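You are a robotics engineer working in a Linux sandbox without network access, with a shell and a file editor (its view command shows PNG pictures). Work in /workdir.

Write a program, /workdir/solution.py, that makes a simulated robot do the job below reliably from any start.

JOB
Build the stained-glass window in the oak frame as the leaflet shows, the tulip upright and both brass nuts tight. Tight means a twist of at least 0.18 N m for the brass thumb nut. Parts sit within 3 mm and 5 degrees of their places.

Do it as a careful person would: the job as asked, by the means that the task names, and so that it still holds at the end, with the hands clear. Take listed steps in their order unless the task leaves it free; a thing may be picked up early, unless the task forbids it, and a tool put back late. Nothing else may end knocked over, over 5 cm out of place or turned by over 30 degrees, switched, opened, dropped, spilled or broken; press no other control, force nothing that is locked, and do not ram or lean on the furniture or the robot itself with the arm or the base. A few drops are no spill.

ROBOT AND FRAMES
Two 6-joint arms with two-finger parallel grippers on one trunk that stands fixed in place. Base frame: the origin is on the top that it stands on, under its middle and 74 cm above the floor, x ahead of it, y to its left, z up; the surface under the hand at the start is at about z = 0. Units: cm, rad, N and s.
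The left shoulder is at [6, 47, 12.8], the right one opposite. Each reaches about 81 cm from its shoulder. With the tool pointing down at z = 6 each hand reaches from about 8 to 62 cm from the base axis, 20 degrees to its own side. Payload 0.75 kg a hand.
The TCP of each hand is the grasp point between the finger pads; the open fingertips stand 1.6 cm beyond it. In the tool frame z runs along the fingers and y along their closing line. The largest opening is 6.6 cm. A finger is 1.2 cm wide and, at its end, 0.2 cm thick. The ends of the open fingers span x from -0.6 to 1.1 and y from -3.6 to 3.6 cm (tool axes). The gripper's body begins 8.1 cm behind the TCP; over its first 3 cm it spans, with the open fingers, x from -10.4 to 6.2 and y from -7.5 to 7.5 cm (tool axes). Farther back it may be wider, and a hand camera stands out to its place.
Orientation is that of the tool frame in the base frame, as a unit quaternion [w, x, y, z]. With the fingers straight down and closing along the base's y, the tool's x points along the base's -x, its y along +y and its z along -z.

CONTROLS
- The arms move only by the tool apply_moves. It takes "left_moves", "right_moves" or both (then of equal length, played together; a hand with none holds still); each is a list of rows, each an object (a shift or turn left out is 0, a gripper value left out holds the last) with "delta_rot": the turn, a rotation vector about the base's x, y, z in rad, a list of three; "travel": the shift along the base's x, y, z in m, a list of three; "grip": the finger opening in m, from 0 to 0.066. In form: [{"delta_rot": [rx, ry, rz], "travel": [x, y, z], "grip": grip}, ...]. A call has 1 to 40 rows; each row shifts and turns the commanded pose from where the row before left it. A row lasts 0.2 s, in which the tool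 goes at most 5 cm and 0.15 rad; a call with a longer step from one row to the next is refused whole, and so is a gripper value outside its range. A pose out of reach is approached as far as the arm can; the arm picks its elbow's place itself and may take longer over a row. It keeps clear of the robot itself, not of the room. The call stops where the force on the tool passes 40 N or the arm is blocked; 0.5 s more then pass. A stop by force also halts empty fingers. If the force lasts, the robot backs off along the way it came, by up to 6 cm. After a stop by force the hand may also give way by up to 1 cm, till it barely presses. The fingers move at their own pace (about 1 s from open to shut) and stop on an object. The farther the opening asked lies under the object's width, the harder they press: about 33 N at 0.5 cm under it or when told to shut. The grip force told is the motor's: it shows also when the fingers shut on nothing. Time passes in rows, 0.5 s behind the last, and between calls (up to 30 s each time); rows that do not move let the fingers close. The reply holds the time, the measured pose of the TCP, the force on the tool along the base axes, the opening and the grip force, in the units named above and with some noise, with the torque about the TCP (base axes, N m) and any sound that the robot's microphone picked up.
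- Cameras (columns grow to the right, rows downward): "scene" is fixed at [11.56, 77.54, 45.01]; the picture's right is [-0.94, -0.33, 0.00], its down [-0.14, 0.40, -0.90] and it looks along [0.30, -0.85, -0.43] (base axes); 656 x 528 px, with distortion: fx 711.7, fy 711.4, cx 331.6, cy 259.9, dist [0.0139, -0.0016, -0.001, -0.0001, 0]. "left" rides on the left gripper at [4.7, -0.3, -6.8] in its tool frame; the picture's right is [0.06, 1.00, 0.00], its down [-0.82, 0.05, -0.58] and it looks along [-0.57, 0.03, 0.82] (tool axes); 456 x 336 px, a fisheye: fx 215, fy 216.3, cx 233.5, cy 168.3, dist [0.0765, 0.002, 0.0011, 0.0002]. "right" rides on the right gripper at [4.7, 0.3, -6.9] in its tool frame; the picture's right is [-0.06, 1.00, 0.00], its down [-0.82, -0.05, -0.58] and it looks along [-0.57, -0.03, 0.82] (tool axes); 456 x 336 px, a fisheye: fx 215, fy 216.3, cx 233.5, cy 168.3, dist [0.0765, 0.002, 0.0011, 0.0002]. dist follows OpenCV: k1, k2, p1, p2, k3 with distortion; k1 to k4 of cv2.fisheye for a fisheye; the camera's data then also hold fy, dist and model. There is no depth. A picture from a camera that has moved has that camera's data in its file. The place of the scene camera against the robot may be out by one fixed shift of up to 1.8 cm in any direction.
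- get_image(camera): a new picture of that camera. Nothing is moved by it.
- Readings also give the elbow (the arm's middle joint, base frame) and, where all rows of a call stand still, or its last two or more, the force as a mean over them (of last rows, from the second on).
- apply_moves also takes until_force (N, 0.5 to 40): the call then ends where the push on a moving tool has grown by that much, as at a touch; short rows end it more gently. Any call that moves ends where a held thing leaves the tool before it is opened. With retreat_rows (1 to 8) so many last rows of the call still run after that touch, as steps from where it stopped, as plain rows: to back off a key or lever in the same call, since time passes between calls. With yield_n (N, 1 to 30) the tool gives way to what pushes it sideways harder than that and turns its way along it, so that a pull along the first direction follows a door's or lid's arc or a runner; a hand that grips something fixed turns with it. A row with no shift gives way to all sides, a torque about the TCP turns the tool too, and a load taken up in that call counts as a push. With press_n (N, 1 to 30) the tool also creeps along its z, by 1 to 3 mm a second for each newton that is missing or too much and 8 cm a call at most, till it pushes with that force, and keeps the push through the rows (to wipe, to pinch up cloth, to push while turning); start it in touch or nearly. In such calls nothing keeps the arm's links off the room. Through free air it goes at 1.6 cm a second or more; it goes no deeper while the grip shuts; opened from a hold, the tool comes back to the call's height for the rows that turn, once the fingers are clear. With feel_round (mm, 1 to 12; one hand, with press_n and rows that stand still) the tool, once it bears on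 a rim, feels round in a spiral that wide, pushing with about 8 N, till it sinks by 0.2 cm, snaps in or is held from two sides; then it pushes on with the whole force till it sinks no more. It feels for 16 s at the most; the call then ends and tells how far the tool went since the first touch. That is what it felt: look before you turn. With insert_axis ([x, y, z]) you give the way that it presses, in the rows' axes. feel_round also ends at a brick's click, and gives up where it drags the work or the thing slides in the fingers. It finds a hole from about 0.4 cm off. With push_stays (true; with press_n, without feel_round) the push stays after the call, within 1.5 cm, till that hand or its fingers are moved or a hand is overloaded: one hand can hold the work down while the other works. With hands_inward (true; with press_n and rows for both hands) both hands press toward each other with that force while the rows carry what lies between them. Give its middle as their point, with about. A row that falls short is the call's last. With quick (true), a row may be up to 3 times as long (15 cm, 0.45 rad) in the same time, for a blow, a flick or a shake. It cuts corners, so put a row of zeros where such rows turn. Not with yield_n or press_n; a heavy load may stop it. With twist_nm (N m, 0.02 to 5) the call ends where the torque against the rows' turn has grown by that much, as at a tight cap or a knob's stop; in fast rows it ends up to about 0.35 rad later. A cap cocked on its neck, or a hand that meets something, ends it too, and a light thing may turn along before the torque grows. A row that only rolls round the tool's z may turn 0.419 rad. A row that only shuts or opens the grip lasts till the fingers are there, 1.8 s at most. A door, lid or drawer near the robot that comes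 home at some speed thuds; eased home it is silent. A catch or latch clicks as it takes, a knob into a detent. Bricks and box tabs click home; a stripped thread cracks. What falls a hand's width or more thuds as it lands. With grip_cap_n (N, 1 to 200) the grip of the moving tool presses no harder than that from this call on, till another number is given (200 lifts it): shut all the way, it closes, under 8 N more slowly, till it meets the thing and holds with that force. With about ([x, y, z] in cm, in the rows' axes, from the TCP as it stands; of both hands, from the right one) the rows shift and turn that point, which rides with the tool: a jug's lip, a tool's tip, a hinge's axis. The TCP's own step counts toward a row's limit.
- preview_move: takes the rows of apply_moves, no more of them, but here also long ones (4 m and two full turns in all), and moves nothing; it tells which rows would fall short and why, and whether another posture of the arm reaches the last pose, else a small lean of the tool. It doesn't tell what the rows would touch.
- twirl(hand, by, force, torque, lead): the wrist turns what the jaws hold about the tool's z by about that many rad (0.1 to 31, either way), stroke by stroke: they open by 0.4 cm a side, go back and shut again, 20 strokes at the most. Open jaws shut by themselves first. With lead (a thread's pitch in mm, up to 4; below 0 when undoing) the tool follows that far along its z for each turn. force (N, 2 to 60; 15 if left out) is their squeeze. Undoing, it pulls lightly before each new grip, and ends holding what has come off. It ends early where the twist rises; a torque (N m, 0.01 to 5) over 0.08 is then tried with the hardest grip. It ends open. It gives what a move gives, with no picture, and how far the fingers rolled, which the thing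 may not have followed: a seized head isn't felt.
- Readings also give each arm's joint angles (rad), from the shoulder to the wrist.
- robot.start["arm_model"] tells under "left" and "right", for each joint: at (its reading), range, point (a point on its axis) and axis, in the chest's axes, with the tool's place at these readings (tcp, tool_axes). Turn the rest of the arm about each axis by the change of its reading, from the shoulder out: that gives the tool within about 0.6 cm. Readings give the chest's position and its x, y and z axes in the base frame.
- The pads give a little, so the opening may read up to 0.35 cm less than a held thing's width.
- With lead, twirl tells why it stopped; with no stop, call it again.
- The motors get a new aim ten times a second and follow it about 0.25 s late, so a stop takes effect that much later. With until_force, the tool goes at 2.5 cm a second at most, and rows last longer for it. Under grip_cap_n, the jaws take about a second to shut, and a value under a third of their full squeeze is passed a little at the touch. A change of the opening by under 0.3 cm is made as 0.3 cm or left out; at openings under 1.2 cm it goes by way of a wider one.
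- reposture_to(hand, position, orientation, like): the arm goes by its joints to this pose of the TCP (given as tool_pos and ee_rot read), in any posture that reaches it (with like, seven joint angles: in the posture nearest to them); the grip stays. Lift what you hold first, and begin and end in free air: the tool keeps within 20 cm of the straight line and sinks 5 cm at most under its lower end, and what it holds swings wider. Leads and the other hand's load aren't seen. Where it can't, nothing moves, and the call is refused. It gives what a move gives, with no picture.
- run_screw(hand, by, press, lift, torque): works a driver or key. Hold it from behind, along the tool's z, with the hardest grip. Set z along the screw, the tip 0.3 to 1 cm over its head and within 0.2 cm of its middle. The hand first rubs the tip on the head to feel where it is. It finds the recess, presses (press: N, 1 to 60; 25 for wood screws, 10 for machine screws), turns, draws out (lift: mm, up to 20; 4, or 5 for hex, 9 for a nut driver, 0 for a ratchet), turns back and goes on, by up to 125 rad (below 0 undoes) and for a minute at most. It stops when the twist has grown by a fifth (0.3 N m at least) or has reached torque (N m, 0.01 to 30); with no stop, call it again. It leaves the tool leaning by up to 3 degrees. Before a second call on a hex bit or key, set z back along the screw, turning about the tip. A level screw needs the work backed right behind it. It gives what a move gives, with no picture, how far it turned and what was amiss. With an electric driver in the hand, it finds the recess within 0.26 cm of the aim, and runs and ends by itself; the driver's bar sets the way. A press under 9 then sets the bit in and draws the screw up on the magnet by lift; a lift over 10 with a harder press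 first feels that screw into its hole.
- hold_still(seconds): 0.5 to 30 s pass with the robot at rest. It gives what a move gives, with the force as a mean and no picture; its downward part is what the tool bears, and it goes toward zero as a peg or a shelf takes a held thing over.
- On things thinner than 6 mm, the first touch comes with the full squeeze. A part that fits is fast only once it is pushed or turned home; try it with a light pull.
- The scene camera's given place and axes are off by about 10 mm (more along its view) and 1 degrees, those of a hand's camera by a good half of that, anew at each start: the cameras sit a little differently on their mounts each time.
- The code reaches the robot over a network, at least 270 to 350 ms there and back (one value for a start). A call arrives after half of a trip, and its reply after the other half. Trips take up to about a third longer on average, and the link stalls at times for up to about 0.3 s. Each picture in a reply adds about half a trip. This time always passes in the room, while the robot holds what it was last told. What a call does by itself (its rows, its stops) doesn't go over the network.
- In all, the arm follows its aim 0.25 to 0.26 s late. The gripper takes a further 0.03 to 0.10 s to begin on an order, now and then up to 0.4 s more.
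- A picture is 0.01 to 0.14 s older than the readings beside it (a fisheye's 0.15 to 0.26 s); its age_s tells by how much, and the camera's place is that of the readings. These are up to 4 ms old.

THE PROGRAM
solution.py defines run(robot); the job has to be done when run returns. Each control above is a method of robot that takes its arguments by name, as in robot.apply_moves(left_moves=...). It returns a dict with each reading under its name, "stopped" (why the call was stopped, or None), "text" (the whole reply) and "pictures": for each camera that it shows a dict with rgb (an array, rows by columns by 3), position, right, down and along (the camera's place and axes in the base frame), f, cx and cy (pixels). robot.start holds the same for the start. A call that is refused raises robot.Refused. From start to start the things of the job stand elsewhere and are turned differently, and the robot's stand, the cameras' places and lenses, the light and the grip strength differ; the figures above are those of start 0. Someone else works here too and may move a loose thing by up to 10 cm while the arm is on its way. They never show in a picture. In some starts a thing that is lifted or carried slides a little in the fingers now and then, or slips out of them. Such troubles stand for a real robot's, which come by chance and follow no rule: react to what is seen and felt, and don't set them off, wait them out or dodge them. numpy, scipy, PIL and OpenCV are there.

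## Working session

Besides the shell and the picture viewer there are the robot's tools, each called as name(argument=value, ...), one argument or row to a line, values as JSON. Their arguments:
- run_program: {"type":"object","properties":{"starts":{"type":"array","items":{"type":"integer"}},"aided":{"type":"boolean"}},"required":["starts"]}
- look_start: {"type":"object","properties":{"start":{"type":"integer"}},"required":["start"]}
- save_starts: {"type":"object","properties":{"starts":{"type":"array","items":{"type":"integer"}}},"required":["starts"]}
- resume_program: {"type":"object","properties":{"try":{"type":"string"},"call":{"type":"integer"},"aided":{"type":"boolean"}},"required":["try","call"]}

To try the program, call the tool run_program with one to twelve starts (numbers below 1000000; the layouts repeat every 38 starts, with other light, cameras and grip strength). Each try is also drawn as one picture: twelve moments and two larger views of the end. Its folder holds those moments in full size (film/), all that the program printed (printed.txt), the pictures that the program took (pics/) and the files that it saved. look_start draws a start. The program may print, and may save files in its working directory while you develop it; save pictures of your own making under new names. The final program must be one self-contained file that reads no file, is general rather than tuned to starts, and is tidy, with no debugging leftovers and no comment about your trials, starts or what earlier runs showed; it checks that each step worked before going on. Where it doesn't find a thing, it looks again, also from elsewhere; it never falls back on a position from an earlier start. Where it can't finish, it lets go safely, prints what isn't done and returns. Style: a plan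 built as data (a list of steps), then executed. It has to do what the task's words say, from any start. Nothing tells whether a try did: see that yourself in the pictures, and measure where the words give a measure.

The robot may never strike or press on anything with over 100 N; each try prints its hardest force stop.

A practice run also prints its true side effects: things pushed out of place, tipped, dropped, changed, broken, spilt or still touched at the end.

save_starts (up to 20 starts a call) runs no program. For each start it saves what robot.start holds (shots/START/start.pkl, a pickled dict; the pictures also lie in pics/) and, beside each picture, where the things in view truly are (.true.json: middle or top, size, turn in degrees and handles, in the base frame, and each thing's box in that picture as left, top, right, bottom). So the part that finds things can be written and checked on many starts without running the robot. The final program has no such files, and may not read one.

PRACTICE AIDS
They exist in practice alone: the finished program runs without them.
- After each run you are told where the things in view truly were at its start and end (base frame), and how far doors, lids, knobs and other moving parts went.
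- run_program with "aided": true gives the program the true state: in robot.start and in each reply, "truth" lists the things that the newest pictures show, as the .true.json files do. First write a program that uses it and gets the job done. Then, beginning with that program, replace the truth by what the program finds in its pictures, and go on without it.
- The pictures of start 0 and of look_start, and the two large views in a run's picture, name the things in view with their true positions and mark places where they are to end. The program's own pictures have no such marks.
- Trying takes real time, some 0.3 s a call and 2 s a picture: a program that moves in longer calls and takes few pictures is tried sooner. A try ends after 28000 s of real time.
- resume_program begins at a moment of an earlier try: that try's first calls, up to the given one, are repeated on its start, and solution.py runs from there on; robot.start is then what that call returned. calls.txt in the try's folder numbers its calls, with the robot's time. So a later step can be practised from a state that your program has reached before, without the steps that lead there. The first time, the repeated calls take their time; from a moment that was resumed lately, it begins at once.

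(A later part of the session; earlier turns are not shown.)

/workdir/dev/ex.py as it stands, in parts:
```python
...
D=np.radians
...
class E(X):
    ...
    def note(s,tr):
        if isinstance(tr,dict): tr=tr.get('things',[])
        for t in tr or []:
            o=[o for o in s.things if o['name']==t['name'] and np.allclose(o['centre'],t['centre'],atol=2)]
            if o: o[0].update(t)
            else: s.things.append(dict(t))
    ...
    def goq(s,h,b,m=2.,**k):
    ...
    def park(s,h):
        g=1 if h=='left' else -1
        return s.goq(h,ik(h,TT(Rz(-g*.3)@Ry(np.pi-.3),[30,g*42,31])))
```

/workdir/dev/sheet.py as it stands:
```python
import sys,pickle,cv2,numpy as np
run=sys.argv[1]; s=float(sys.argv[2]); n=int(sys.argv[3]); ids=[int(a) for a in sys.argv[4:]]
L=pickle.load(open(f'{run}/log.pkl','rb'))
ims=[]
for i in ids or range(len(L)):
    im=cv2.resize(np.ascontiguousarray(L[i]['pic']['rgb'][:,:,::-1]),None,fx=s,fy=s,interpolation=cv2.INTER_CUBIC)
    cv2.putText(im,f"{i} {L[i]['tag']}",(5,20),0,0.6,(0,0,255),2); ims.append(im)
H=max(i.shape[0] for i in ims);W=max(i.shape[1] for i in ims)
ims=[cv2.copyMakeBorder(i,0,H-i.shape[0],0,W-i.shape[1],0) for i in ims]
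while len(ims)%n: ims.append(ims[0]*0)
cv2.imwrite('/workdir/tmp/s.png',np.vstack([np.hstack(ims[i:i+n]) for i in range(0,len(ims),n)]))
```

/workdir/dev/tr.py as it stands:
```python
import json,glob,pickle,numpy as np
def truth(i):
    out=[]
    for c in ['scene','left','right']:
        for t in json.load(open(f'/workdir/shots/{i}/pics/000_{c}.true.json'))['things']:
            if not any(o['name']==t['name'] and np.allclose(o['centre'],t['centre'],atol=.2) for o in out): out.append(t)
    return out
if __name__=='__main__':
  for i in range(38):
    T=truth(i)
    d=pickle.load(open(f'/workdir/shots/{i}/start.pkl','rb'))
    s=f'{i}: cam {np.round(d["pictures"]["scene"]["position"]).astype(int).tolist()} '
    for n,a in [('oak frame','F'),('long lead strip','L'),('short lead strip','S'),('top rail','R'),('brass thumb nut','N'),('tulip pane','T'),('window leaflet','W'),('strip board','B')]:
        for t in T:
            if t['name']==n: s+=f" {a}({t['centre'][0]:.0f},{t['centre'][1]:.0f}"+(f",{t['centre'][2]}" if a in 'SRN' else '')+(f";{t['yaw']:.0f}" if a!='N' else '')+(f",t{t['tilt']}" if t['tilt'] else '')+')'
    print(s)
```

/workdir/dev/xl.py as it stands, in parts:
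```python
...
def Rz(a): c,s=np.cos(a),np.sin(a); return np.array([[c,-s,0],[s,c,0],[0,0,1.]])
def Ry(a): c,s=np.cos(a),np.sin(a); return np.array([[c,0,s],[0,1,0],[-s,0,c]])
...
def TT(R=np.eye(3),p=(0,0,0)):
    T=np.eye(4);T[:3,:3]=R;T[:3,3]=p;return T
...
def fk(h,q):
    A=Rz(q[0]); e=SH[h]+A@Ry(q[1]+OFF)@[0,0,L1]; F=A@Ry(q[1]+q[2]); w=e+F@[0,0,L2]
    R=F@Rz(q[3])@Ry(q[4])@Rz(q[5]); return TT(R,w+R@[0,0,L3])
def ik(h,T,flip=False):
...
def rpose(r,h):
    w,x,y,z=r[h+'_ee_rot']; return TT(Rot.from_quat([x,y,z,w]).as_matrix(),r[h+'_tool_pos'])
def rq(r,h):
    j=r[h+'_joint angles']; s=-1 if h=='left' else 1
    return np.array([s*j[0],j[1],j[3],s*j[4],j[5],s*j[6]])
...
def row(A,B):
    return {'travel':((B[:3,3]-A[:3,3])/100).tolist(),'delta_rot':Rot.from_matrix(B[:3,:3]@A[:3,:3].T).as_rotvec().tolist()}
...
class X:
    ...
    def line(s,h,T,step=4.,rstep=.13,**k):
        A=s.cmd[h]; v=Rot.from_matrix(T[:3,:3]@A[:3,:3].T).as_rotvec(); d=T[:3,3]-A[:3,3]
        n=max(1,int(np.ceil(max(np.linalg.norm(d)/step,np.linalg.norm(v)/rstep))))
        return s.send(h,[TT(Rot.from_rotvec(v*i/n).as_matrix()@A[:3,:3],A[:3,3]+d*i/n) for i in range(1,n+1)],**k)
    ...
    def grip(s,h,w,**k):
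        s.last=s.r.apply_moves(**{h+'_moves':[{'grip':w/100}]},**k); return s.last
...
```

View /workdir/tmp/s.png

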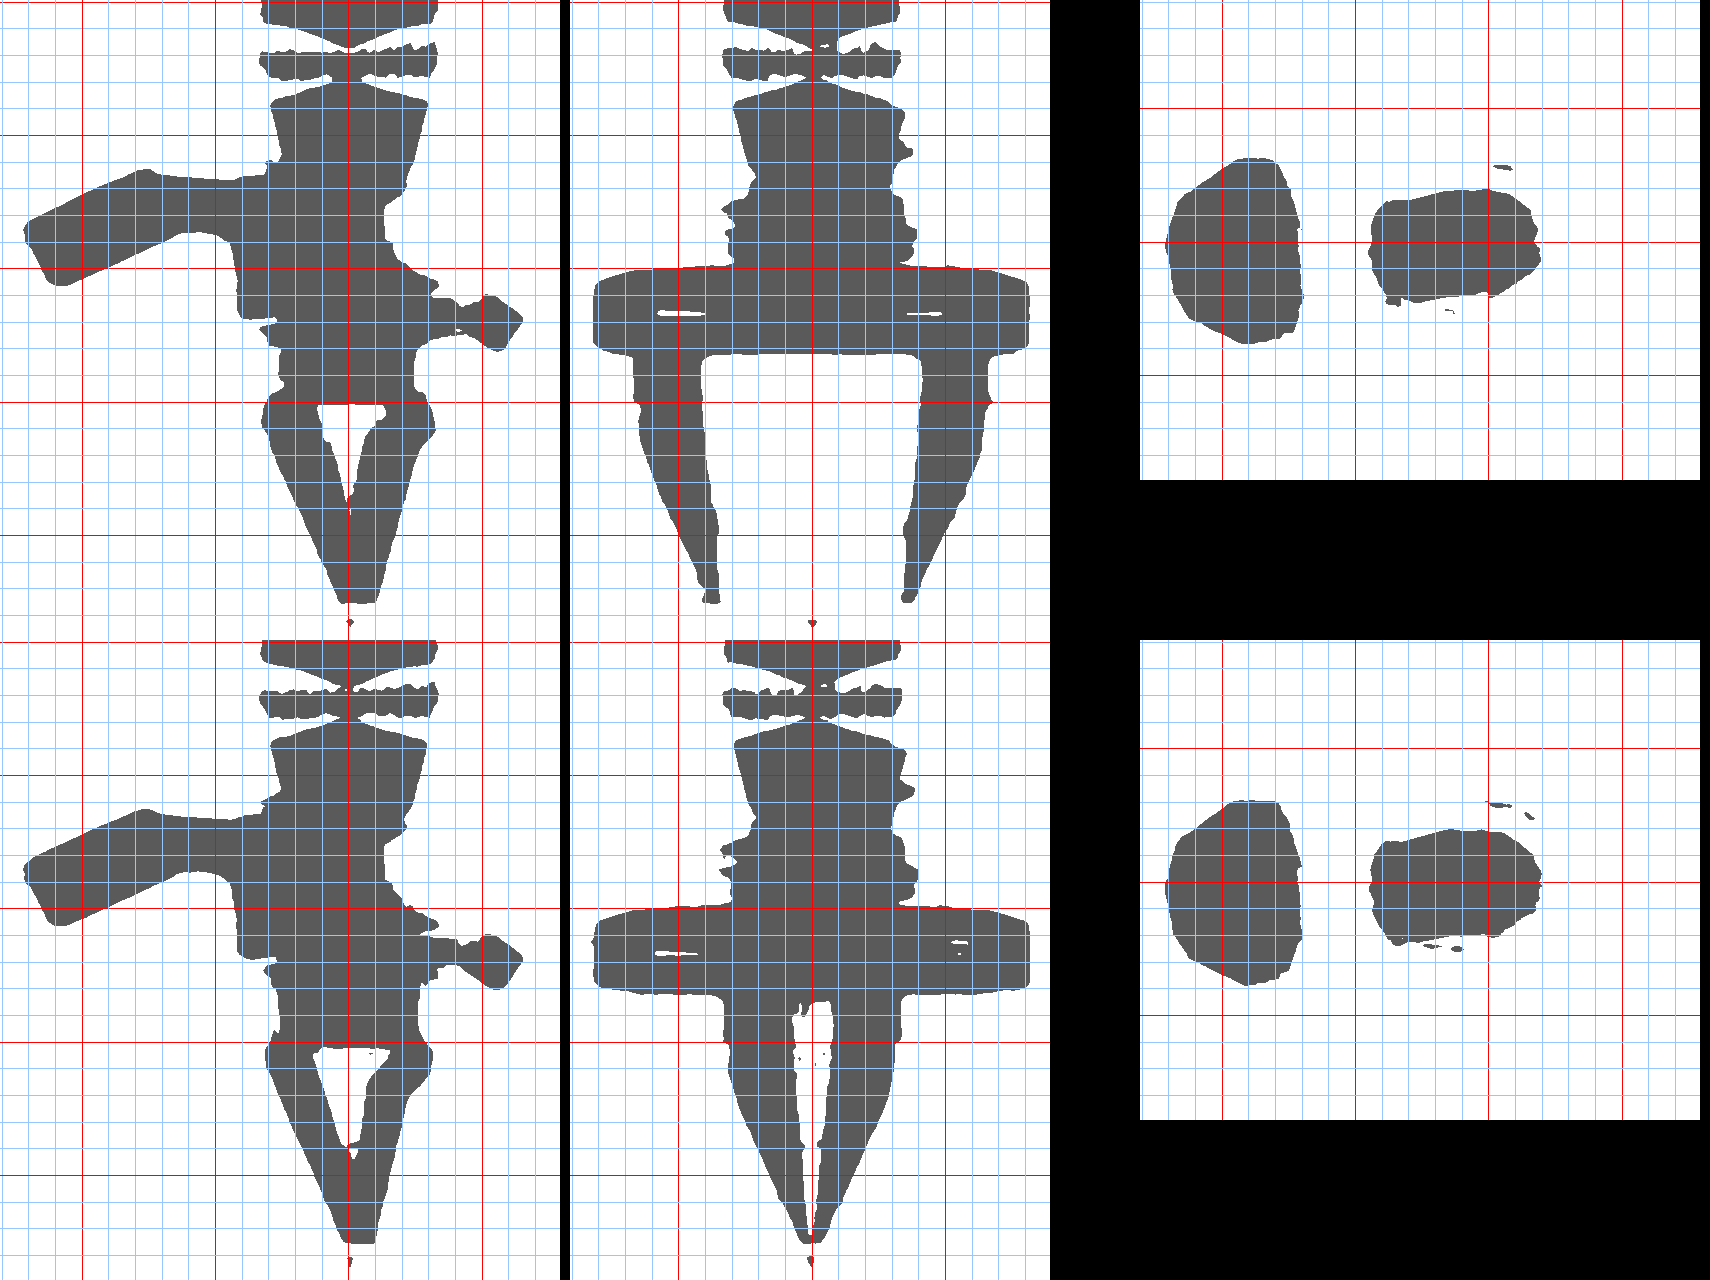

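```bash
cd /workdir
python3 dev/sheet.py runs/008_start38 1 4 0 1 2 3 4 5 6 7 8 9 10 11 18 19 20 21
```

```text
(no output)
```

View /workdir/tmp/s.png

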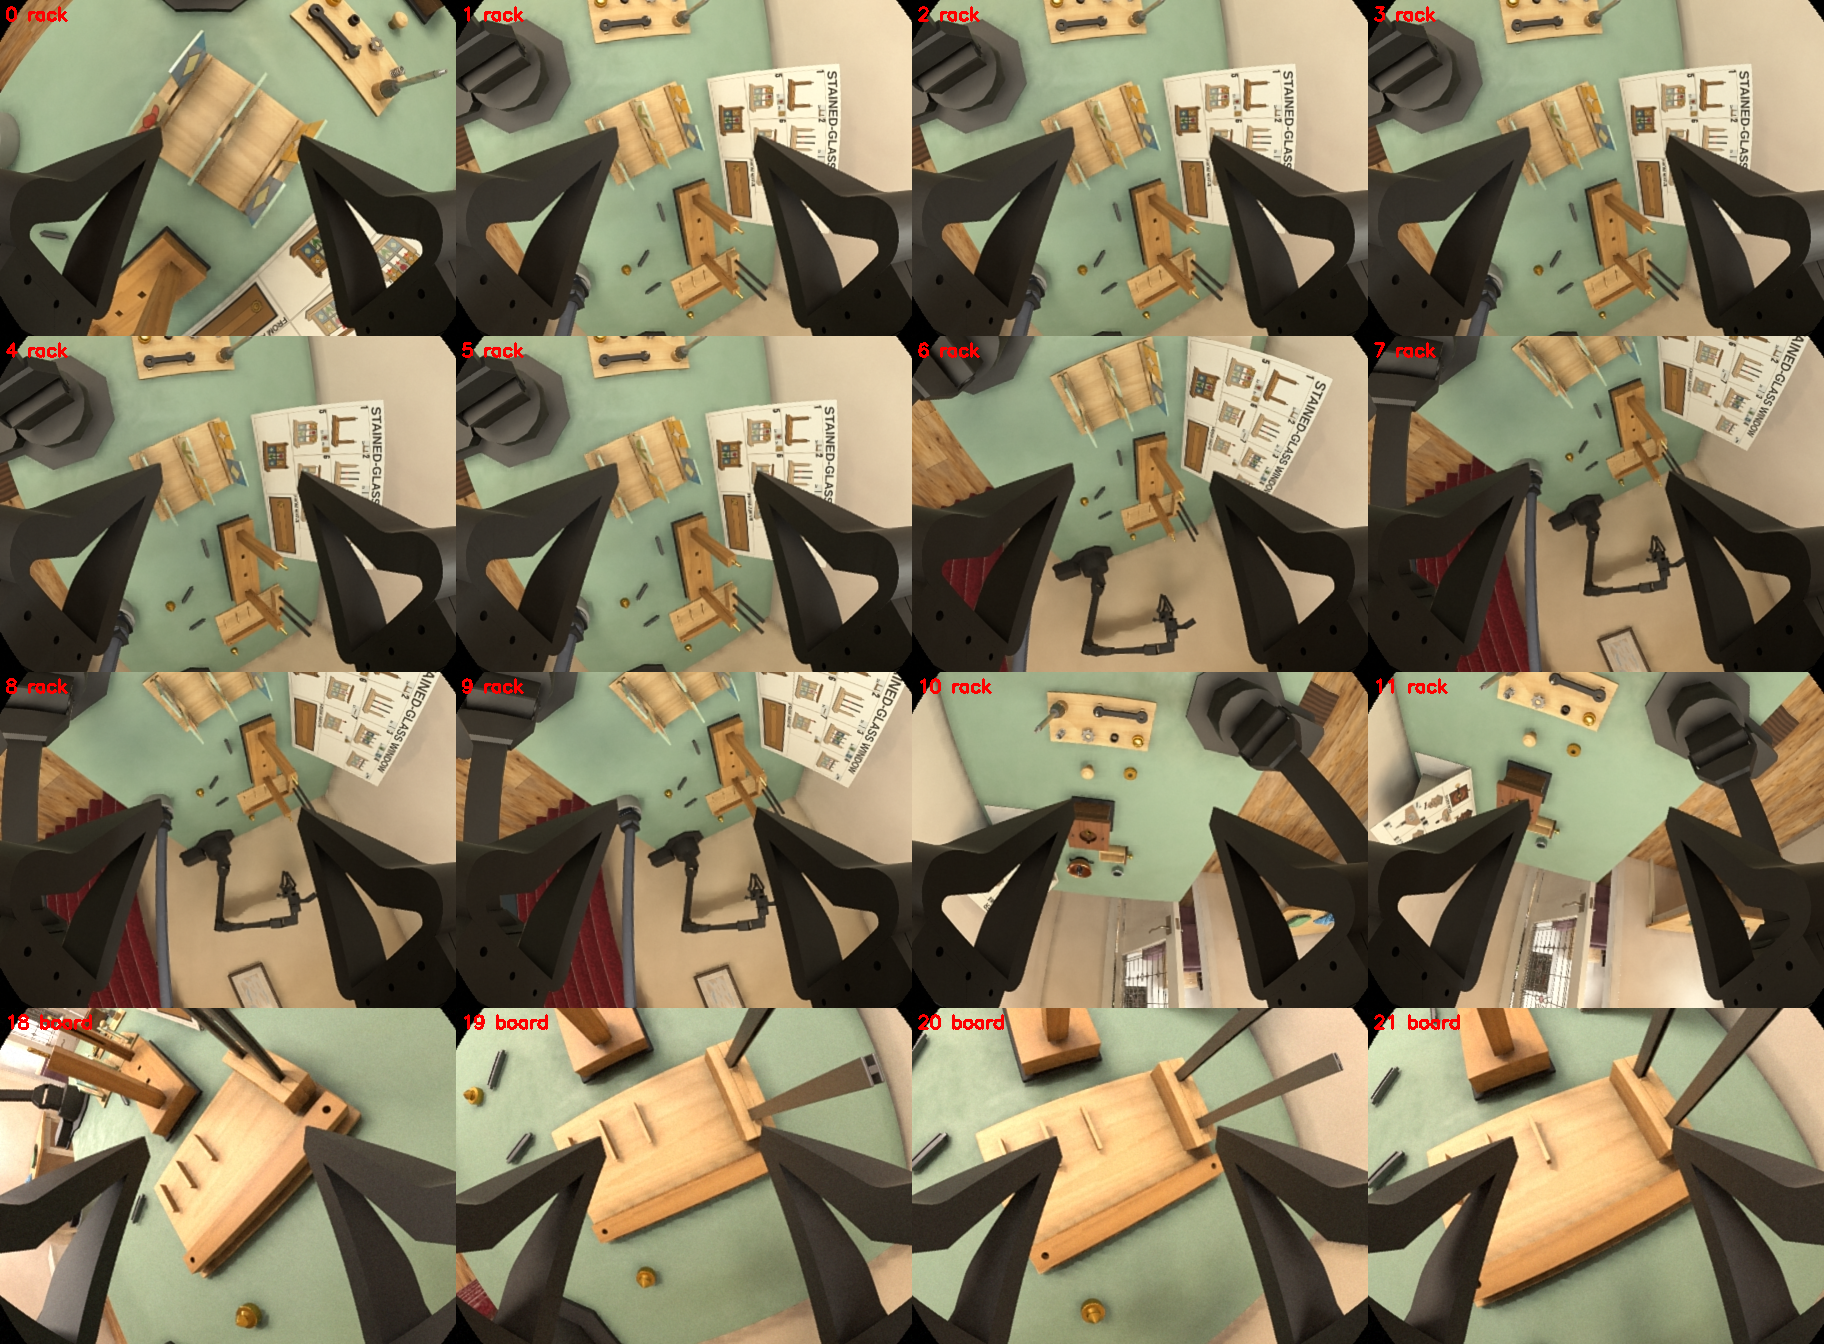

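```bash
cd /workdir; python3 - <<'E'
import pickle,sys,numpy as np
sys.path.insert(0,'dev')
from xl import *
np.set_printoptions(precision=2,suppress=True,linewidth=200)
import re
L=pickle.load(open(f'runs/008_start38/log.pkl','rb'))
def extra(t): return [x for x in t.split('\n') if not re.match(r'(time|left_|right_|chest|left joints|right joints)',x)]
for i,l in enumerate(L[:12]):
    r=l['read'];h=l['cam'];print(i,r['time'],ik(h,l['cmd'][h]),rq(r,h),extra(r['text']))
for s in (38,10,20,13,27):
  L=pickle.load(open(f'runs/008_start{s}/log.pkl','rb'))
  print(s,[round(float(np.linalg.norm(l['cmd'][l['cam']][:3,3]-l['read'][l['cam']+'_tool_pos'])),1) for l in L])
  print({re.sub(r'[\d.]+','#',x)[:300] for l in L for x in extra(l['read']['text'])})
E
```

```text
0 10.1 [-0.75  0.19  1.45  0.08  1.99  0.1 ] [-0.74  0.18  1.45  0.06  1.99  0.1 ] []
1 14.4 [-1.47  0.09  1.91  0.73  1.76  0.96] [-1.33 -0.5   1.57  0.63  2.05  0.74] ["left hand out of reach, approached as far as the arm can: row 15 (row 15: the arm would meet the robot's body; short by 3.7 cm and 0.122 rad)"]
2 15.9 [-1.63 -0.18  2.21  0.82  1.61  0.92] [-1.33 -0.5   1.57  0.63  2.05  0.74] ["left hand out of reach, approached as far as the arm can: row 1 (row 1: the arm would meet the robot's body; short by 1.5 cm and 0.105 rad)"]
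3 17.3 [-1.9   0.03  2.46  1.01  1.6   0.86] [-1.33 -0.5   1.57  0.63  2.05  0.74] ["left hand out of reach, approached as far as the arm can: row 1 (row 1: the arm would meet the robot's body; short by 1.5 cm and 0.105 rad)"]
4 18.9 [-1.8   0.27  2.15  0.87  1.81  0.39] [-1.33 -0.5   1.57  0.63  2.05  0.74] ["left hand out of reach, approached as far as the arm can: row 1 (row 1: the arm would meet the robot's body; short by 0.7 cm and 0.122 rad)"]
5 20.3 [-1.35  0.46  1.63  0.72  1.94  1.15] [-1.34 -0.5   1.55  0.63  2.06  0.74] ["left hand out of reach, approached as far as the arm can: row 1 (row 1: the arm would meet the robot's body; short by 2.4 cm and 0.052 rad)"]
6 23.2 [-1.19 -0.09  2.11  0.6   1.37  1.21] [ 0.26 -0.71  1.62 -0.49  1.91  1.77] []
7 25.4 [-1.07 -0.5   2.45  0.59  0.97  1.55] [ 0.72 -0.59  1.62 -0.82  2.19  2.25] ['left hand out of reach, approached as far as the arm can: row 4 (row 4: joint 5 at its end (1 is at the shoulder); short by 0.9 cm and 0.105 rad)']
8 26.9 [-1.48 -0.56  2.39  0.77  1.4   0.99] [ 0.73 -0.59  1.63 -0.83  2.19  2.25] ['left hand out of reach, approached as far as the arm can: row 1 (row 1: joint 5 at its end (1 is at the shoulder); short by 2.0 cm and 0.07 rad)']
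9 28.4 [-0.96 -0.72  2.38  0.32  0.97  2.81] [ 0.65 -0.58  1.61 -0.78  2.19  2.25] ['left hand out of reach, approached as far as the arm can: row 1 (row 1: joint 5 at its end (1 is at the shoulder); short by 0.1 cm and 0.052 rad)']
10 35.3 [-0.25 -0.1   1.87 -0.47  1.59 -1.14] [-0.31 -0.36  1.38  0.26  2.19 -1.82] ['left hand out of reach, approached as far as the arm can: row 28 (row 28: joint 5 at its end (1 is at the shoulder); short by 0.3 cm and 0.105 rad)']
11 37.2 [-0.71 -0.62  2.53  0.04  0.68 -2.9 ] [-0.43 -0.37  1.48  0.36  2.19 -2.13] ['left hand out of reach, approached as far as the arm can: row 3 (row 3: joint 5 at its end (1 is at the shoulder); short by 0.8 cm and 0.122 rad)']
38 [0.3, 24.5, 22.5, 27.8, 28.8, 30.8, 31.5, 30.8, 25.9, 25.2, 24.6, 27.8, 0.8, 0.5, 0.0, 0.0, 0.4, 0.3, 0.3, 1.0, 0.2, 0.5, 0.4, 0.2, 0.0, 0.4, 0.0, 0.4, 0.6, 0.5, 0.3, 30.7, 30.2, 31.3, 31.5, 30.5, 30.6, 30.9, 40.3]
{"left hand out of reach, approached as far as the arm can: row # (row #: the arm would meet the robot's body; short by # cm and # rad)", 'the right upper arm leant on something, up to # N', 'left hand out of reach, approached as far as the arm can: row # (row #: joint # at its end (# is at the shoulder); short by # cm and # rad)', 'right hand out of reach, approached as far as the arm can: row # (row #: joint # at its end (# is at the shoulder); short by # cm and # rad)', 'stopped in row # (right hand): the arm was blocked (upper arm on something outside); the commanded pose is now the measured one', "right hand out of reach, approached as far as the arm can: row # (row #: the arm would meet the robot's body; short by # cm and # rad)", 'hardest press of base, trunk or arm so far: # N', 'stops so far: #'}
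10 [0.3, 4.4, 47.9, 39.0, 46.8, 48.4, 43.2, 41.7, 48.6, 48.3, 52.7, 50.0, 52.1, 59.1, 59.3, 56.0, 50.2, 50.2, 45.9, 52.6, 50.5, 27.0, 0.5, 0.5, 0.4, 0.1, 0.3, 0.1, 0.3, 18.1, 20.5, 20.4, 20.4, 19.1, 18.3, 45.0, 27.7, 28.2, 22.5, 22.9, 22.4, 22.5, 22.3, 23.9]
{"left hand out of reach, approached as far as the arm can: row # (row #: the arm would meet the robot's body; short by # cm and # rad)", 'left hand out of reach, approached as far as the arm can: row # (row #: joint # at its end (# is at the shoulder); short by # cm and # rad)', 'left hand out of reach, approached as far as the arm can: row # (row #: the arm is stretched; short by # cm and # rad)', 'right hand out of reach, approached as far as the arm can: row # (row #: joint # at its end (# is at the shoulder); short by # cm and # rad)', "left hand out of reach, approached as far as the arm can: row # (row #: the arm can't take that pose from this posture; short by # cm and # rad)", "right hand out of reach, approached as far as the arm can: row # (row #: the arm would meet the robot's body; short by # cm and # rad)", 'right hand out of reach, approached as far as the arm can: row # (row #: the arm is stretched; short by # cm and # rad)'}
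20 [0.5, 0.5, 0.3, 0.4, 5.1, 38.2, 37.9, 30.5, 39.2, 33.6, 33.5, 33.9, 34.4, 34.1, 33.2, 25.9, 25.0, 25.3, 30.5, 34.8, 36.9, 65.1, 0.5, 0.4, 0.3, 0.3, 3.3, 3.7, 3.2, 2.9, 0.0, 0.0, 0.5, 0.5, 18.9, 10.2, 11.1, 8.8, 9.1, 8.7, 13.8, 17.2, 16.8, 22.0]
{"left hand out of reach, approached as far as the arm can: row # (row #: the arm would meet the robot's body; short by # cm and # rad)", 'the right upper arm leant on something, up to # N', 'left hand out of reach, approached as far as the arm can: row # (row #: joint # at its end (# is at the shoulder); short by # cm and # rad)', 'left hand out of reach, approached as far as the arm can: row # (row #: the arm is stretched; short by # cm and # rad)', 'stopped in row # (right hand): the arm was blocked (upper arm on something outside); the commanded pose is now the measured one', 'stopped in row # (right hand): the arm was blocked; the commanded pose is now the measured one', 'right hand out of reach, approached as far as the arm can: row # (row #: joint # at its end (# is at the shoulder); short by # cm and # rad)', 'the right wrist leant on something, up to # N', "right hand out of reach, approached as far as the arm can: row # (row #: the arm would meet the robot's body; short by # cm and # rad)", 'hardest press of base, trunk or arm so far: # N', 'right hand out of reach, approached as far as the arm can: row # (row #: the arm is stretched; short by # cm and # rad)', 'stops so far: #'}
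13 [0.4, 0.4, 4.3, 9.4, 9.4, 3.4, 3.9, 3.6, 14.0, 7.1, 7.2, 7.5, 7.1, 7.5, 16.7, 16.7, 18.4, 32.6, 7.7, 19.8, 26.0, 15.4, 0.0, 0.4, 0.5, 0.0, 3.2, 3.2, 3.5, 0.0, 0.7, 0.7, 0.4, 0.5, 0.0, 0.0, 0.0, 8.3, 0.0, 0.4, 0.3, 0.3, 0.6, 0.0]
{"left hand out of reach, approached as far as the arm can: row # (row #: the arm would meet the robot's body; short by # cm and # rad)", 'the right upper arm leant on something, up to # N', 'left hand out of reach, approached as far as the arm can: row # (row #: joint # at its end (# is at the shoulder); short by # cm and # rad)', 'left hand out of reach, approached as far as the arm can: row # (row #: the arm is stretched; short by # cm and # rad)', 'stopped in row # (right hand): the arm was blocked (upper arm on something outside); the commanded pose is now the measured one', 'stopped in row # (right hand): the arm was blocked; the commanded pose is now the measured one', "left hand out of reach, approached as far as the arm can: row # (row #: the arm can't take that pose from this posture; short by # cm and # rad)", "right hand out of reach, approached as far as the arm can: row # (row #: the arm would meet the robot's body; short by # cm and # rad)", 'hardest press of base, trunk or arm so far: # N', 'stops so far: #'}
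27 [0.3, 2.1, 32.6, 32.5, 32.6, 32.5, 32.6, 32.5, 33.2, 33.4, 25.1, 22.0, 19.6, 20.2, 19.0, 23.1, 13.5, 12.2, 24.0, 24.0, 23.5, 47.9, 0.0, 0.0, 0.4, 0.3, 0.5, 0.5, 0.6, 4.0, 13.1, 0.0, 0.1, 0.0, 0.0, 0.6, 0.9, 0.6, 1.2, 0.8, 0.5, 0.7, 0.0, 0.0]
{"left hand out of reach, approached as far as the arm can: row # (row #: the arm would meet the robot's body; short by # cm and # rad)", 'the right upper arm leant on something, up to # N', 'left hand out of reach, approached as far as the arm can: row # (row #: joint # at its end (# is at the shoulder); short by # cm and # rad)', 'stopped in row # (right hand): the arm was blocked (upper arm on something outside); the commanded pose is now the measured one', "right hand out of reach, approached as far as the arm can: row # (row #: the arm would meet the robot's body; short by # cm and # rad)", 'hardest press of base, trunk or arm so far: # N', 'stops so far: #'}
```

```bash
cd /workdir
cat > solution.py <<'E'
import sys; sys.path.insert(0,'/workdir/dev')
from ex import *
from tr import truth
def at(p,yaw,lean=0,roll=0): return TT(Rz(D(yaw))@Ry(np.pi-D(lean))@Rz(D(roll)),p)
def prev(x,h,a,b,out,o):
    n=40;Q=[a+(b-a)*i/n for i in range(n+1)];P=[fk(h,q) for q in Q]
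    try: t=x.r.preview_move(**{h+'_moves':[row(A,B) for A,B in zip(P[:-1],P[1:])]})['text']
    except x.r.Refused as e: t='REF '+str(e)
    out.append((h,a,b,rq(x.last,o),x.last[o+'_grip_width'],x.last[h+'_grip_width'],t))
def run(robot):
    x=E(robot); n=int(os.getcwd().split('start')[-1]); rng=np.random.default_rng(n);out=[];t0=time.time()
    x.note(truth(n%38))
    try:
        x.park('left');x.park('right')
        if n in(0,38):
            h,o=('left','right') if n==0 else ('right','left');g=-1 if n==0 else 1
            a=ik(h,x.cmd[h])
            while len(out)<700 and time.time()-t0<400:
                b=rng.uniform([-.6,-.9,.4,-2.9,.3,-2.9],[2,1.1,2.9,2.9,2.17,2.9])*[g,1,1,1,1,1];T=fk(h,b)
                if T[2,3]<0 or T[2,3]>45 or T[2,2]>.3 or (len(out)%2 and np.hypot(*T[:2,3])>25): continue
                prev(x,h,a,b,out,o)
        else:
            h,o=('left','right') if n==76 else ('right','left');g=-1 if n==76 else 1
            for k,(lean,roll,w) in enumerate([(20,0,6.6),(45,0,.4),(50,90,.4),(70,170,.4)]):
                x.grip(o,w);x.grip(h,6.6 if k<2 else 1.5)
                x.goq(o,ik(o,at([32,0,33],-60*g,lean,roll)),m=0);C=fk(o,rq(x.last,o));a=ik(h,x.cmd[h]);t1=time.time();m=0
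                print(x.last['text'][-150:])
                while m<170 and time.time()-t1<100:
                    T=at(C[:3,3]+rng.normal(0,2.5,3)-C[:3,2]*rng.choice([0,0,0,10,20]),60*g+rng.uniform(-70,70),rng.uniform(10,90),rng.uniform(-170,170));b=ik(h,T)
                    if b is None or b[4]<.3 or b[4]>1.8: continue
                    prev(x,h,a,b,out,o);m+=1
    finally: pickle.dump(out,open('prev.pkl','wb'));print(len(out),time.time()-t0)
E
```

```text
(no output)
```

run_program(
  starts=[0,38,76,114],
)

```text
start 0: the program ran to its end; ended at 178 s after 515 calls; force stops 0; side effects: none; picture: runs/009_start0/film.png
truly, at the start (base frame, cm): oak frame middle [36.8, -0.4, 11.0], turned -92.0 degrees; long lead strip middle [47.7, -19.9, 10.0], turned -90.0 degrees; long lead strip middle [47.7, -25.8, 10.0], turned -90.0 degrees; short lead strip middle [28.1, 8.2, 0.6], turned 92.0 degrees; short lead strip middle [19.1, -16.3, 0.6], turned -165.0 degrees; short lead strip middle [19.7, -3.6, 0.6], turned 44.0 degrees; blue pane middle [38.2, 26.2, 4.6], turned -79.0 degrees; leaf pane middle [28.3, 33.1, 4.6], turned -79.0 degrees; blue pane middle [20.0, 31.6, 4.6], turned -79.0 degrees; amber pane middle [29.9, 24.7, 4.6], turned -79.0 degrees; tulip pane middle [21.5, 23.1, 4.6], turned -79.0 degrees; amber pane middle [36.7, 34.7, 4.6], turned -79.0 degrees; top rail middle [37.4, -31.0, 1.8], turned 0.0 degrees; brass thumb nut middle [27.7, -39.6, 1.5], turned 78.0 degrees; brass thumb nut middle [14.2, -4.8, 1.5], turned 6.0 degrees; window leaflet middle [57.4, 17.5, 13.3], turned -88.0 degrees
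truly, at the end (base frame, cm): oak frame middle [36.8, -0.4, 11.0], turned -92.0 degrees; long lead strip middle [47.7, -19.9, 10.0], turned -90.0 degrees; long lead strip middle [47.7, -25.8, 10.0], turned -90.0 degrees; short lead strip middle [28.1, 8.2, 0.6], turned 92.0 degrees; short lead strip middle [19.1, -16.3, 0.6], turned -165.0 degrees; short lead strip middle [19.7, -3.6, 0.6], turned 44.0 degrees; blue pane middle [38.2, 26.2, 4.6], turned -79.0 degrees; leaf pane middle [28.3, 33.1, 4.6], turned -79.0 degrees; blue pane middle [20.0, 31.6, 4.6], turned -79.0 degrees; amber pane middle [29.9, 24.7, 4.6], turned -79.0 degrees; tulip pane middle [21.5, 23.1, 4.6], turned -79.0 degrees; amber pane middle [36.7, 34.7, 4.6], turned -79.0 degrees; top rail middle [37.4, -31.0, 1.8], turned 0.0 degrees; brass thumb nut middle [27.7, -39.6, 1.5], turned 78.0 degrees; brass thumb nut middle [14.2, -4.8, 1.5], turned 6.0 degrees; burr shaft middle [41.5, 52.5, 7.5], turned -90.0 degrees
513 400.3051805496216

start 38: the program ran to its end; ended at 164 s after 535 calls; force stops 0; side effects: none; picture: runs/009_start38/film.png
truly, at the start (base frame, cm): oak frame middle [36.8, -0.4, 11.0], turned -92.0 degrees; long lead strip middle [47.7, -19.9, 10.0], turned -90.0 degrees; long lead strip middle [47.7, -25.8, 10.0], turned -90.0 degrees; short lead strip middle [28.1, 8.2, 0.6], turned 92.0 degrees; short lead strip middle [19.1, -16.3, 0.6], turned -165.0 degrees; short lead strip middle [19.7, -3.6, 0.6], turned 44.0 degrees; blue pane middle [38.2, 26.2, 4.6], turned -79.0 degrees; leaf pane middle [28.3, 33.1, 4.6], turned -79.0 degrees; blue pane middle [20.0, 31.6, 4.6], turned -79.0 degrees; amber pane middle [29.9, 24.7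, 4.6], turned -79.0 degrees; tulip pane middle [21.5, 23.1, 4.6], turned -79.0 degrees; amber pane middle [36.7, 34.7, 4.6], turned -79.0 degrees; top rail middle [37.4, -31.0, 1.8], turned 0.0 degrees; brass thumb nut middle [27.7, -39.6, 1.5], turned 78.0 degrees; brass thumb nut middle [14.2, -4.8, 1.5], turned 6.0 degrees; pane rack middle [29.1, 28.9, 1.0], turned -79.0 degrees
truly, at the end (base frame, cm): oak frame middle [36.8, -0.4, 11.0], turned -92.0 degrees; long lead strip middle [47.7, -19.9, 10.0], turned -90.0 degrees; long lead strip middle [47.7, -25.8, 10.0], turned -90.0 degrees; short lead strip middle [28.1, 8.2, 0.6], turned 92.0 degrees; short lead strip middle [19.1, -16.3, 0.6], turned -165.0 degrees; short lead strip middle [19.7, -3.6, 0.6], turned 44.0 degrees; blue pane middle [38.2, 26.2, 4.6], turned -79.0 degrees; leaf pane middle [28.3, 33.1, 4.6], turned -79.0 degrees; blue pane middle [20.0, 31.6, 4.6], turned -79.0 degrees; amber pane middle [29.9, 24.7, 4.6], turned -79.0 degrees; tulip pane middle [21.5, 23.1, 4.6], turned -79.0 degrees; amber pane middle [36.7, 34.7, 4.6], turned -79.0 degrees; top rail middle [37.4, -31.0, 1.8], turned 0.0 degrees; brass thumb nut middle [27.7, -39.6, 1.5], turned 78.0 degrees; brass thumb nut middle [14.2, -4.8, 1.5], turned 6.0 degrees; burr shaft middle [41.5, 52.5, 7.5], turned -90.0 degrees
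533 400.3301775455475

start 76: the program crashed; ended at 9 s after 4 calls; force stops 0; side effects: none; picture: runs/009_start76/film.png
truly, at the start (base frame, cm): oak frame middle [36.8, -0.4, 11.0], turned -92.0 degrees; long lead strip middle [47.7, -19.9, 10.0], turned -90.0 degrees; long lead strip middle [47.7, -25.8, 10.0], turned -90.0 degrees; short lead strip middle [28.1, 8.2, 0.6], turned 92.0 degrees; short lead strip middle [19.1, -16.3, 0.6], turned -165.0 degrees; short lead strip middle [19.7, -3.6, 0.6], turned 44.0 degrees; blue pane middle [38.2, 26.2, 4.6], turned -79.0 degrees; leaf pane middle [28.3, 33.1, 4.6], turned -79.0 degrees; blue pane middle [20.0, 31.6, 4.6], turned -79.0 degrees; amber pane middle [29.9, 24.7, 4.6], turned -79.0 degrees; tulip pane middle [21.5, 23.1, 4.6], turned -79.0 degrees; amber pane middle [36.7, 34.7, 4.6], turned -79.0 degrees; top rail middle [37.4, -31.0, 1.8], turned 0.0 degrees; brass thumb nut middle [27.7, -39.6, 1.5], turned 78.0 degrees; brass thumb nut middle [14.2, -4.8, 1.5], turned 6.0 degrees; pane rack middle [29.1, 28.9, 1.0], turned -79.0 degrees
truly, at the end (base frame, cm): oak frame middle [36.8, -0.4, 11.0], turned -92.0 degrees; long lead strip middle [47.7, -19.9, 10.0], turned -90.0 degrees; long lead strip middle [47.7, -25.8, 10.0], turned -90.0 degrees; short lead strip middle [28.1, 8.2, 0.6], turned 92.0 degrees; short lead strip middle [19.1, -16.3, 0.6], turned -165.0 degrees; short lead strip middle [19.7, -3.6, 0.6], turned 44.0 degrees; blue pane middle [38.2, 26.2, 4.6], turned -79.0 degrees; leaf pane middle [28.3, 33.1, 4.6], turned -79.0 degrees; blue pane middle [20.0, 31.6, 4.6], turned -79.0 degrees; amber pane middle [29.9, 24.7, 4.6], turned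 -79.0 degrees; tulip pane middle [21.5, 23.1, 4.6], turned -79.0 degrees; amber pane middle [36.7, 34.7, 4.6], turned -79.0 degrees; top rail middle [37.4, -31.0, 1.8], turned 0.0 degrees; brass thumb nut middle [27.7, -39.6, 1.5], turned 78.0 degrees; brass thumb nut middle [14.2, -4.8, 1.5], turned 6.0 degrees; burr shaft middle [41.5, 52.5, 7.5], turned -90.0 degrees
0 11.799172163009644
Traceback (most recent call last):
  File "solution.py", line 26, in run
    x.goq(o,ik(o,at([32,0,33],-60*g,lean,roll)),m=0);C=fk(o,rq(x.last,o));a=ik(h,x.cmd[h]);t1=time.time();m=0
    ~~~~~^^^^^^^^^^^^^^^^^^^^^^^^^^^^^^^^^^^^^^^^^^^
  File "/workdir/dev/ex.py", line 42, in goq
    if s.free(h,a,b,m): path=[b]
       ~~~~~~^^^^^^^^^
  File "/workdir/dev/ex.py", line 35, in free
    n=int(np.abs(b-a).max()/.06)+1
                 ~^~
TypeError: unsupported operand type(s) for -: 'NoneType' and 'float'

start 114: the program crashed; ended at 8 s after 4 calls; force stops 0; side effects: none; picture: runs/009_start114/film.png
truly, at the start (base frame, cm): oak frame middle [36.8, -0.4, 11.0], turned -92.0 degrees; long lead strip middle [47.7, -19.9, 10.0], turned -90.0 degrees; long lead strip middle [47.7, -25.8, 10.0], turned -90.0 degrees; short lead strip middle [28.1, 8.2, 0.6], turned 92.0 degrees; short lead strip middle [19.1, -16.3, 0.6], turned -165.0 degrees; short lead strip middle [19.7, -3.6, 0.6], turned 44.0 degrees; blue pane middle [38.2, 26.2, 4.6], turned -79.0 degrees; leaf pane middle [28.3, 33.1, 4.6], turned -79.0 degrees; blue pane middle [20.0, 31.6, 4.6], turned -79.0 degrees; amber pane middle [29.9, 24.7, 4.6], turned -79.0 degrees; tulip pane middle [21.5, 23.1, 4.6], turned -79.0 degrees; amber pane middle [36.7, 34.7, 4.6], turned -79.0 degrees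; top rail middle [37.4, -31.0, 1.8], turned 0.0 degrees; brass thumb nut middle [27.7, -39.6, 1.5], turned 78.0 degrees; brass thumb nut middle [14.2, -4.8, 1.5], turned 6.0 degrees; pane rack middle [29.1, 28.9, 1.0], turned -79.0 degrees
truly, at the end (base frame, cm): oak frame middle [36.8, -0.4, 11.0], turned -92.0 degrees; long lead strip middle [47.7, -19.9, 10.0], turned -90.0 degrees; long lead strip middle [47.7, -25.8, 10.0], turned -90.0 degrees; short lead strip middle [28.1, 8.2, 0.6], turned 92.0 degrees; short lead strip middle [19.1, -16.3, 0.6], turned -165.0 degrees; short lead strip middle [19.7, -3.6, 0.6], turned 44.0 degrees; blue pane middle [38.2, 26.2, 4.6], turned -79.0 degrees; leaf pane middle [28.3, 33.1, 4.6], turned -79.0 degrees; blue pane middle [20.0, 31.6, 4.6], turned -79.0 degrees; amber pane middle [29.9, 24.7, 4.6], turned -79.0 degrees; tulip pane middle [21.5, 23.1, 4.6], turned -79.0 degrees; amber pane middle [36.7, 34.7, 4.6], turned -79.0 degrees; top rail middle [37.4, -31.0, 1.8], turned 0.0 degrees; brass thumb nut middle [27.7, -39.6, 1.5], turned 78.0 degrees; brass thumb nut middle [14.2, -4.8, 1.5], turned 6.0 degrees; burr shaft middle [41.5, 52.5, 7.5], turned -90.0 degrees
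0 10.54068899154663
Traceback (most recent call last):
  File "solution.py", line 26, in run
    x.goq(o,ik(o,at([32,0,33],-60*g,lean,roll)),m=0);C=fk(o,rq(x.last,o));a=ik(h,x.cmd[h]);t1=time.time();m=0
    ~~~~~^^^^^^^^^^^^^^^^^^^^^^^^^^^^^^^^^^^^^^^^^^^
  File "/workdir/dev/ex.py", line 42, in goq
    if s.free(h,a,b,m): path=[b]
       ~~~~~~^^^^^^^^^
  File "/workdir/dev/ex.py", line 35, in free
    n=int(np.abs(b-a).max()/.06)+1
                 ~^~
TypeError: unsupported operand type(s) for -: 'NoneType' and 'float'
```

```bash
cd /workdir; cat > dev/pv.py <<'E'
import pickle,sys,re,collections
sys.path.insert(0,'dev')
from xl import *
np.set_printoptions(precision=2,suppress=True,linewidth=200)
O=pickle.load(open('runs/009_start0/prev.pkl','rb'))+pickle.load(open('runs/009_start38/prev.pkl','rb'))
c=collections.Counter(re.sub(r'[-\d.]+','#',o[-1])[:150] for o in O)
for k,v in c.most_common(8): print(v,k)
print([o[-1] for o in O if 'body' in o[-1]][:2])
E
python3 dev/pv.py
```

```text
522 every row is in reach
32 right hand would fall short: row #, #, #, #, #, #, #, #, # (row #: the arm would meet the robot's body; short by # cm and # rad; no clear posture reac
28 right hand would fall short: row #, #, #, #, #, #, #, #, #, #, #, # (row #: the arm would meet the robot's body; short by # cm and # rad; no clear pos
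27 left hand would fall short: row #, #, #, #, #, #, #, #, #, #, #, #, # (row #: the arm would meet the robot's body; short by # cm and # rad; no clear p
27 right hand would fall short: row #, #, #, #, #, #, #, #, #, #, # (row #: the arm would meet the robot's body; short by # cm and # rad; no clear postur
25 left hand would fall short: row #, #, #, #, #, #, #, #, #, #, # (row #: the arm would meet the robot's body; short by # cm and # rad; no clear posture
25 right hand would fall short: row #, #, #, #, #, #, #, #, #, #, #, #, #, # (row #: the arm would meet the robot's body; short by # cm and # rad; no cle
21 left hand would fall short: row #, #, #, #, #, #, #, #, #, #, #, #, #, # (row #: the arm would meet the robot's body; short by # cm and # rad; no clea
["left hand would fall short: row 27, 28, 29, 30, 31, 32, 33, 34, 35, 36, 37, 38, 39, 40 (row 27: the arm would meet the robot's body; short by 1.3 cm and 0.07 rad; no clear posture reaches the last pose from here)", "left hand would fall short: row 36, 37, 38, 39, 40 (row 36: the arm would meet the robot's body; short by 0.9 cm and 0.035 rad; no clear posture reaches the last pose from here; it does with the tool turned by [0.0, 0.524, 0.017] rad about the base axes)"]
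```

```bash
cd /workdir; cat > dev/pv.py <<'E'
import pickle,sys,re,collections,cv2
sys.path.insert(0,'dev')
from xl import *
np.set_printoptions(precision=2,suppress=True,linewidth=200)
O=pickle.load(open('runs/009_start0/prev.pkl','rb'))+pickle.load(open('runs/009_start38/prev.pkl','rb'))
bad=[];good=[]
for h,a,b,qo,wo,w,t in O:
    m=re.search(r"\(row (\d+): ([^;]*)",t);k=int(m[1]) if m else 41
    good+=[(h,a+(b-a)*i/40) for i in range(1,k)]
    if m and 'body' in m[2]: bad.append((h,a+(b-a)*k/40))
pickle.dump((good,bad),open('tmp/pv.pkl','wb'))
def plot(im,pts,col,r):
    for x,y in pts: cv2.circle(im,(int(x),int(y)),r,col,-1)
ims=[np.full((600,600,3),255,np.uint8) for _ in range(6)]
far=lambda h,q: np.hypot(*fk(h,q)[:2,3])>30
for S,col,r in (good,(180,220,180),1),(bad,(0,0,255),2):
    plot(ims[0],[(300+q[5]*95,600-q[4]*270) for h,q in S if far(h,q)],col,r)
    S2=[(h,q) for h,q in S if q[4]<1.8];T=np.array([fk(h,q) for h,q in S2]);C=T[:,:3,3]-T[:,:3,2]*10;W=T[:,:3,3]-T[:,:3,2]*20
    for j,P in enumerate((C,W)):
        plot(ims[1+j],[(300-p[1]*5,400-p[0]*5) for p in P],col,r)
        plot(ims[4+j],[(200+p[0]*7,550-p[2]*7) for p in P if abs(p[1])<9],col,r)
    plot(ims[3],[(q[2]*190,600-q[4]*270) for h,q in S if far(h,q)],col,r)
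for i in(1,2): cv2.drawMarker(ims[i],(300,400),(0,0,0));[cv2.circle(ims[i],(300,400),5*k,(0,0,0)) for k in(10,20)]
for i in(4,5): cv2.line(ims[i],(200,0),(200,550),0);cv2.line(ims[i],(0,550),(600,550),0);cv2.line(ims[i],(270,0),(270,550),0)
cv2.imwrite('tmp/s.png',np.vstack([np.hstack(ims[:3]),np.hstack(ims[3:])]))
E
python3 dev/pv.py
```

```text
(no output)
```

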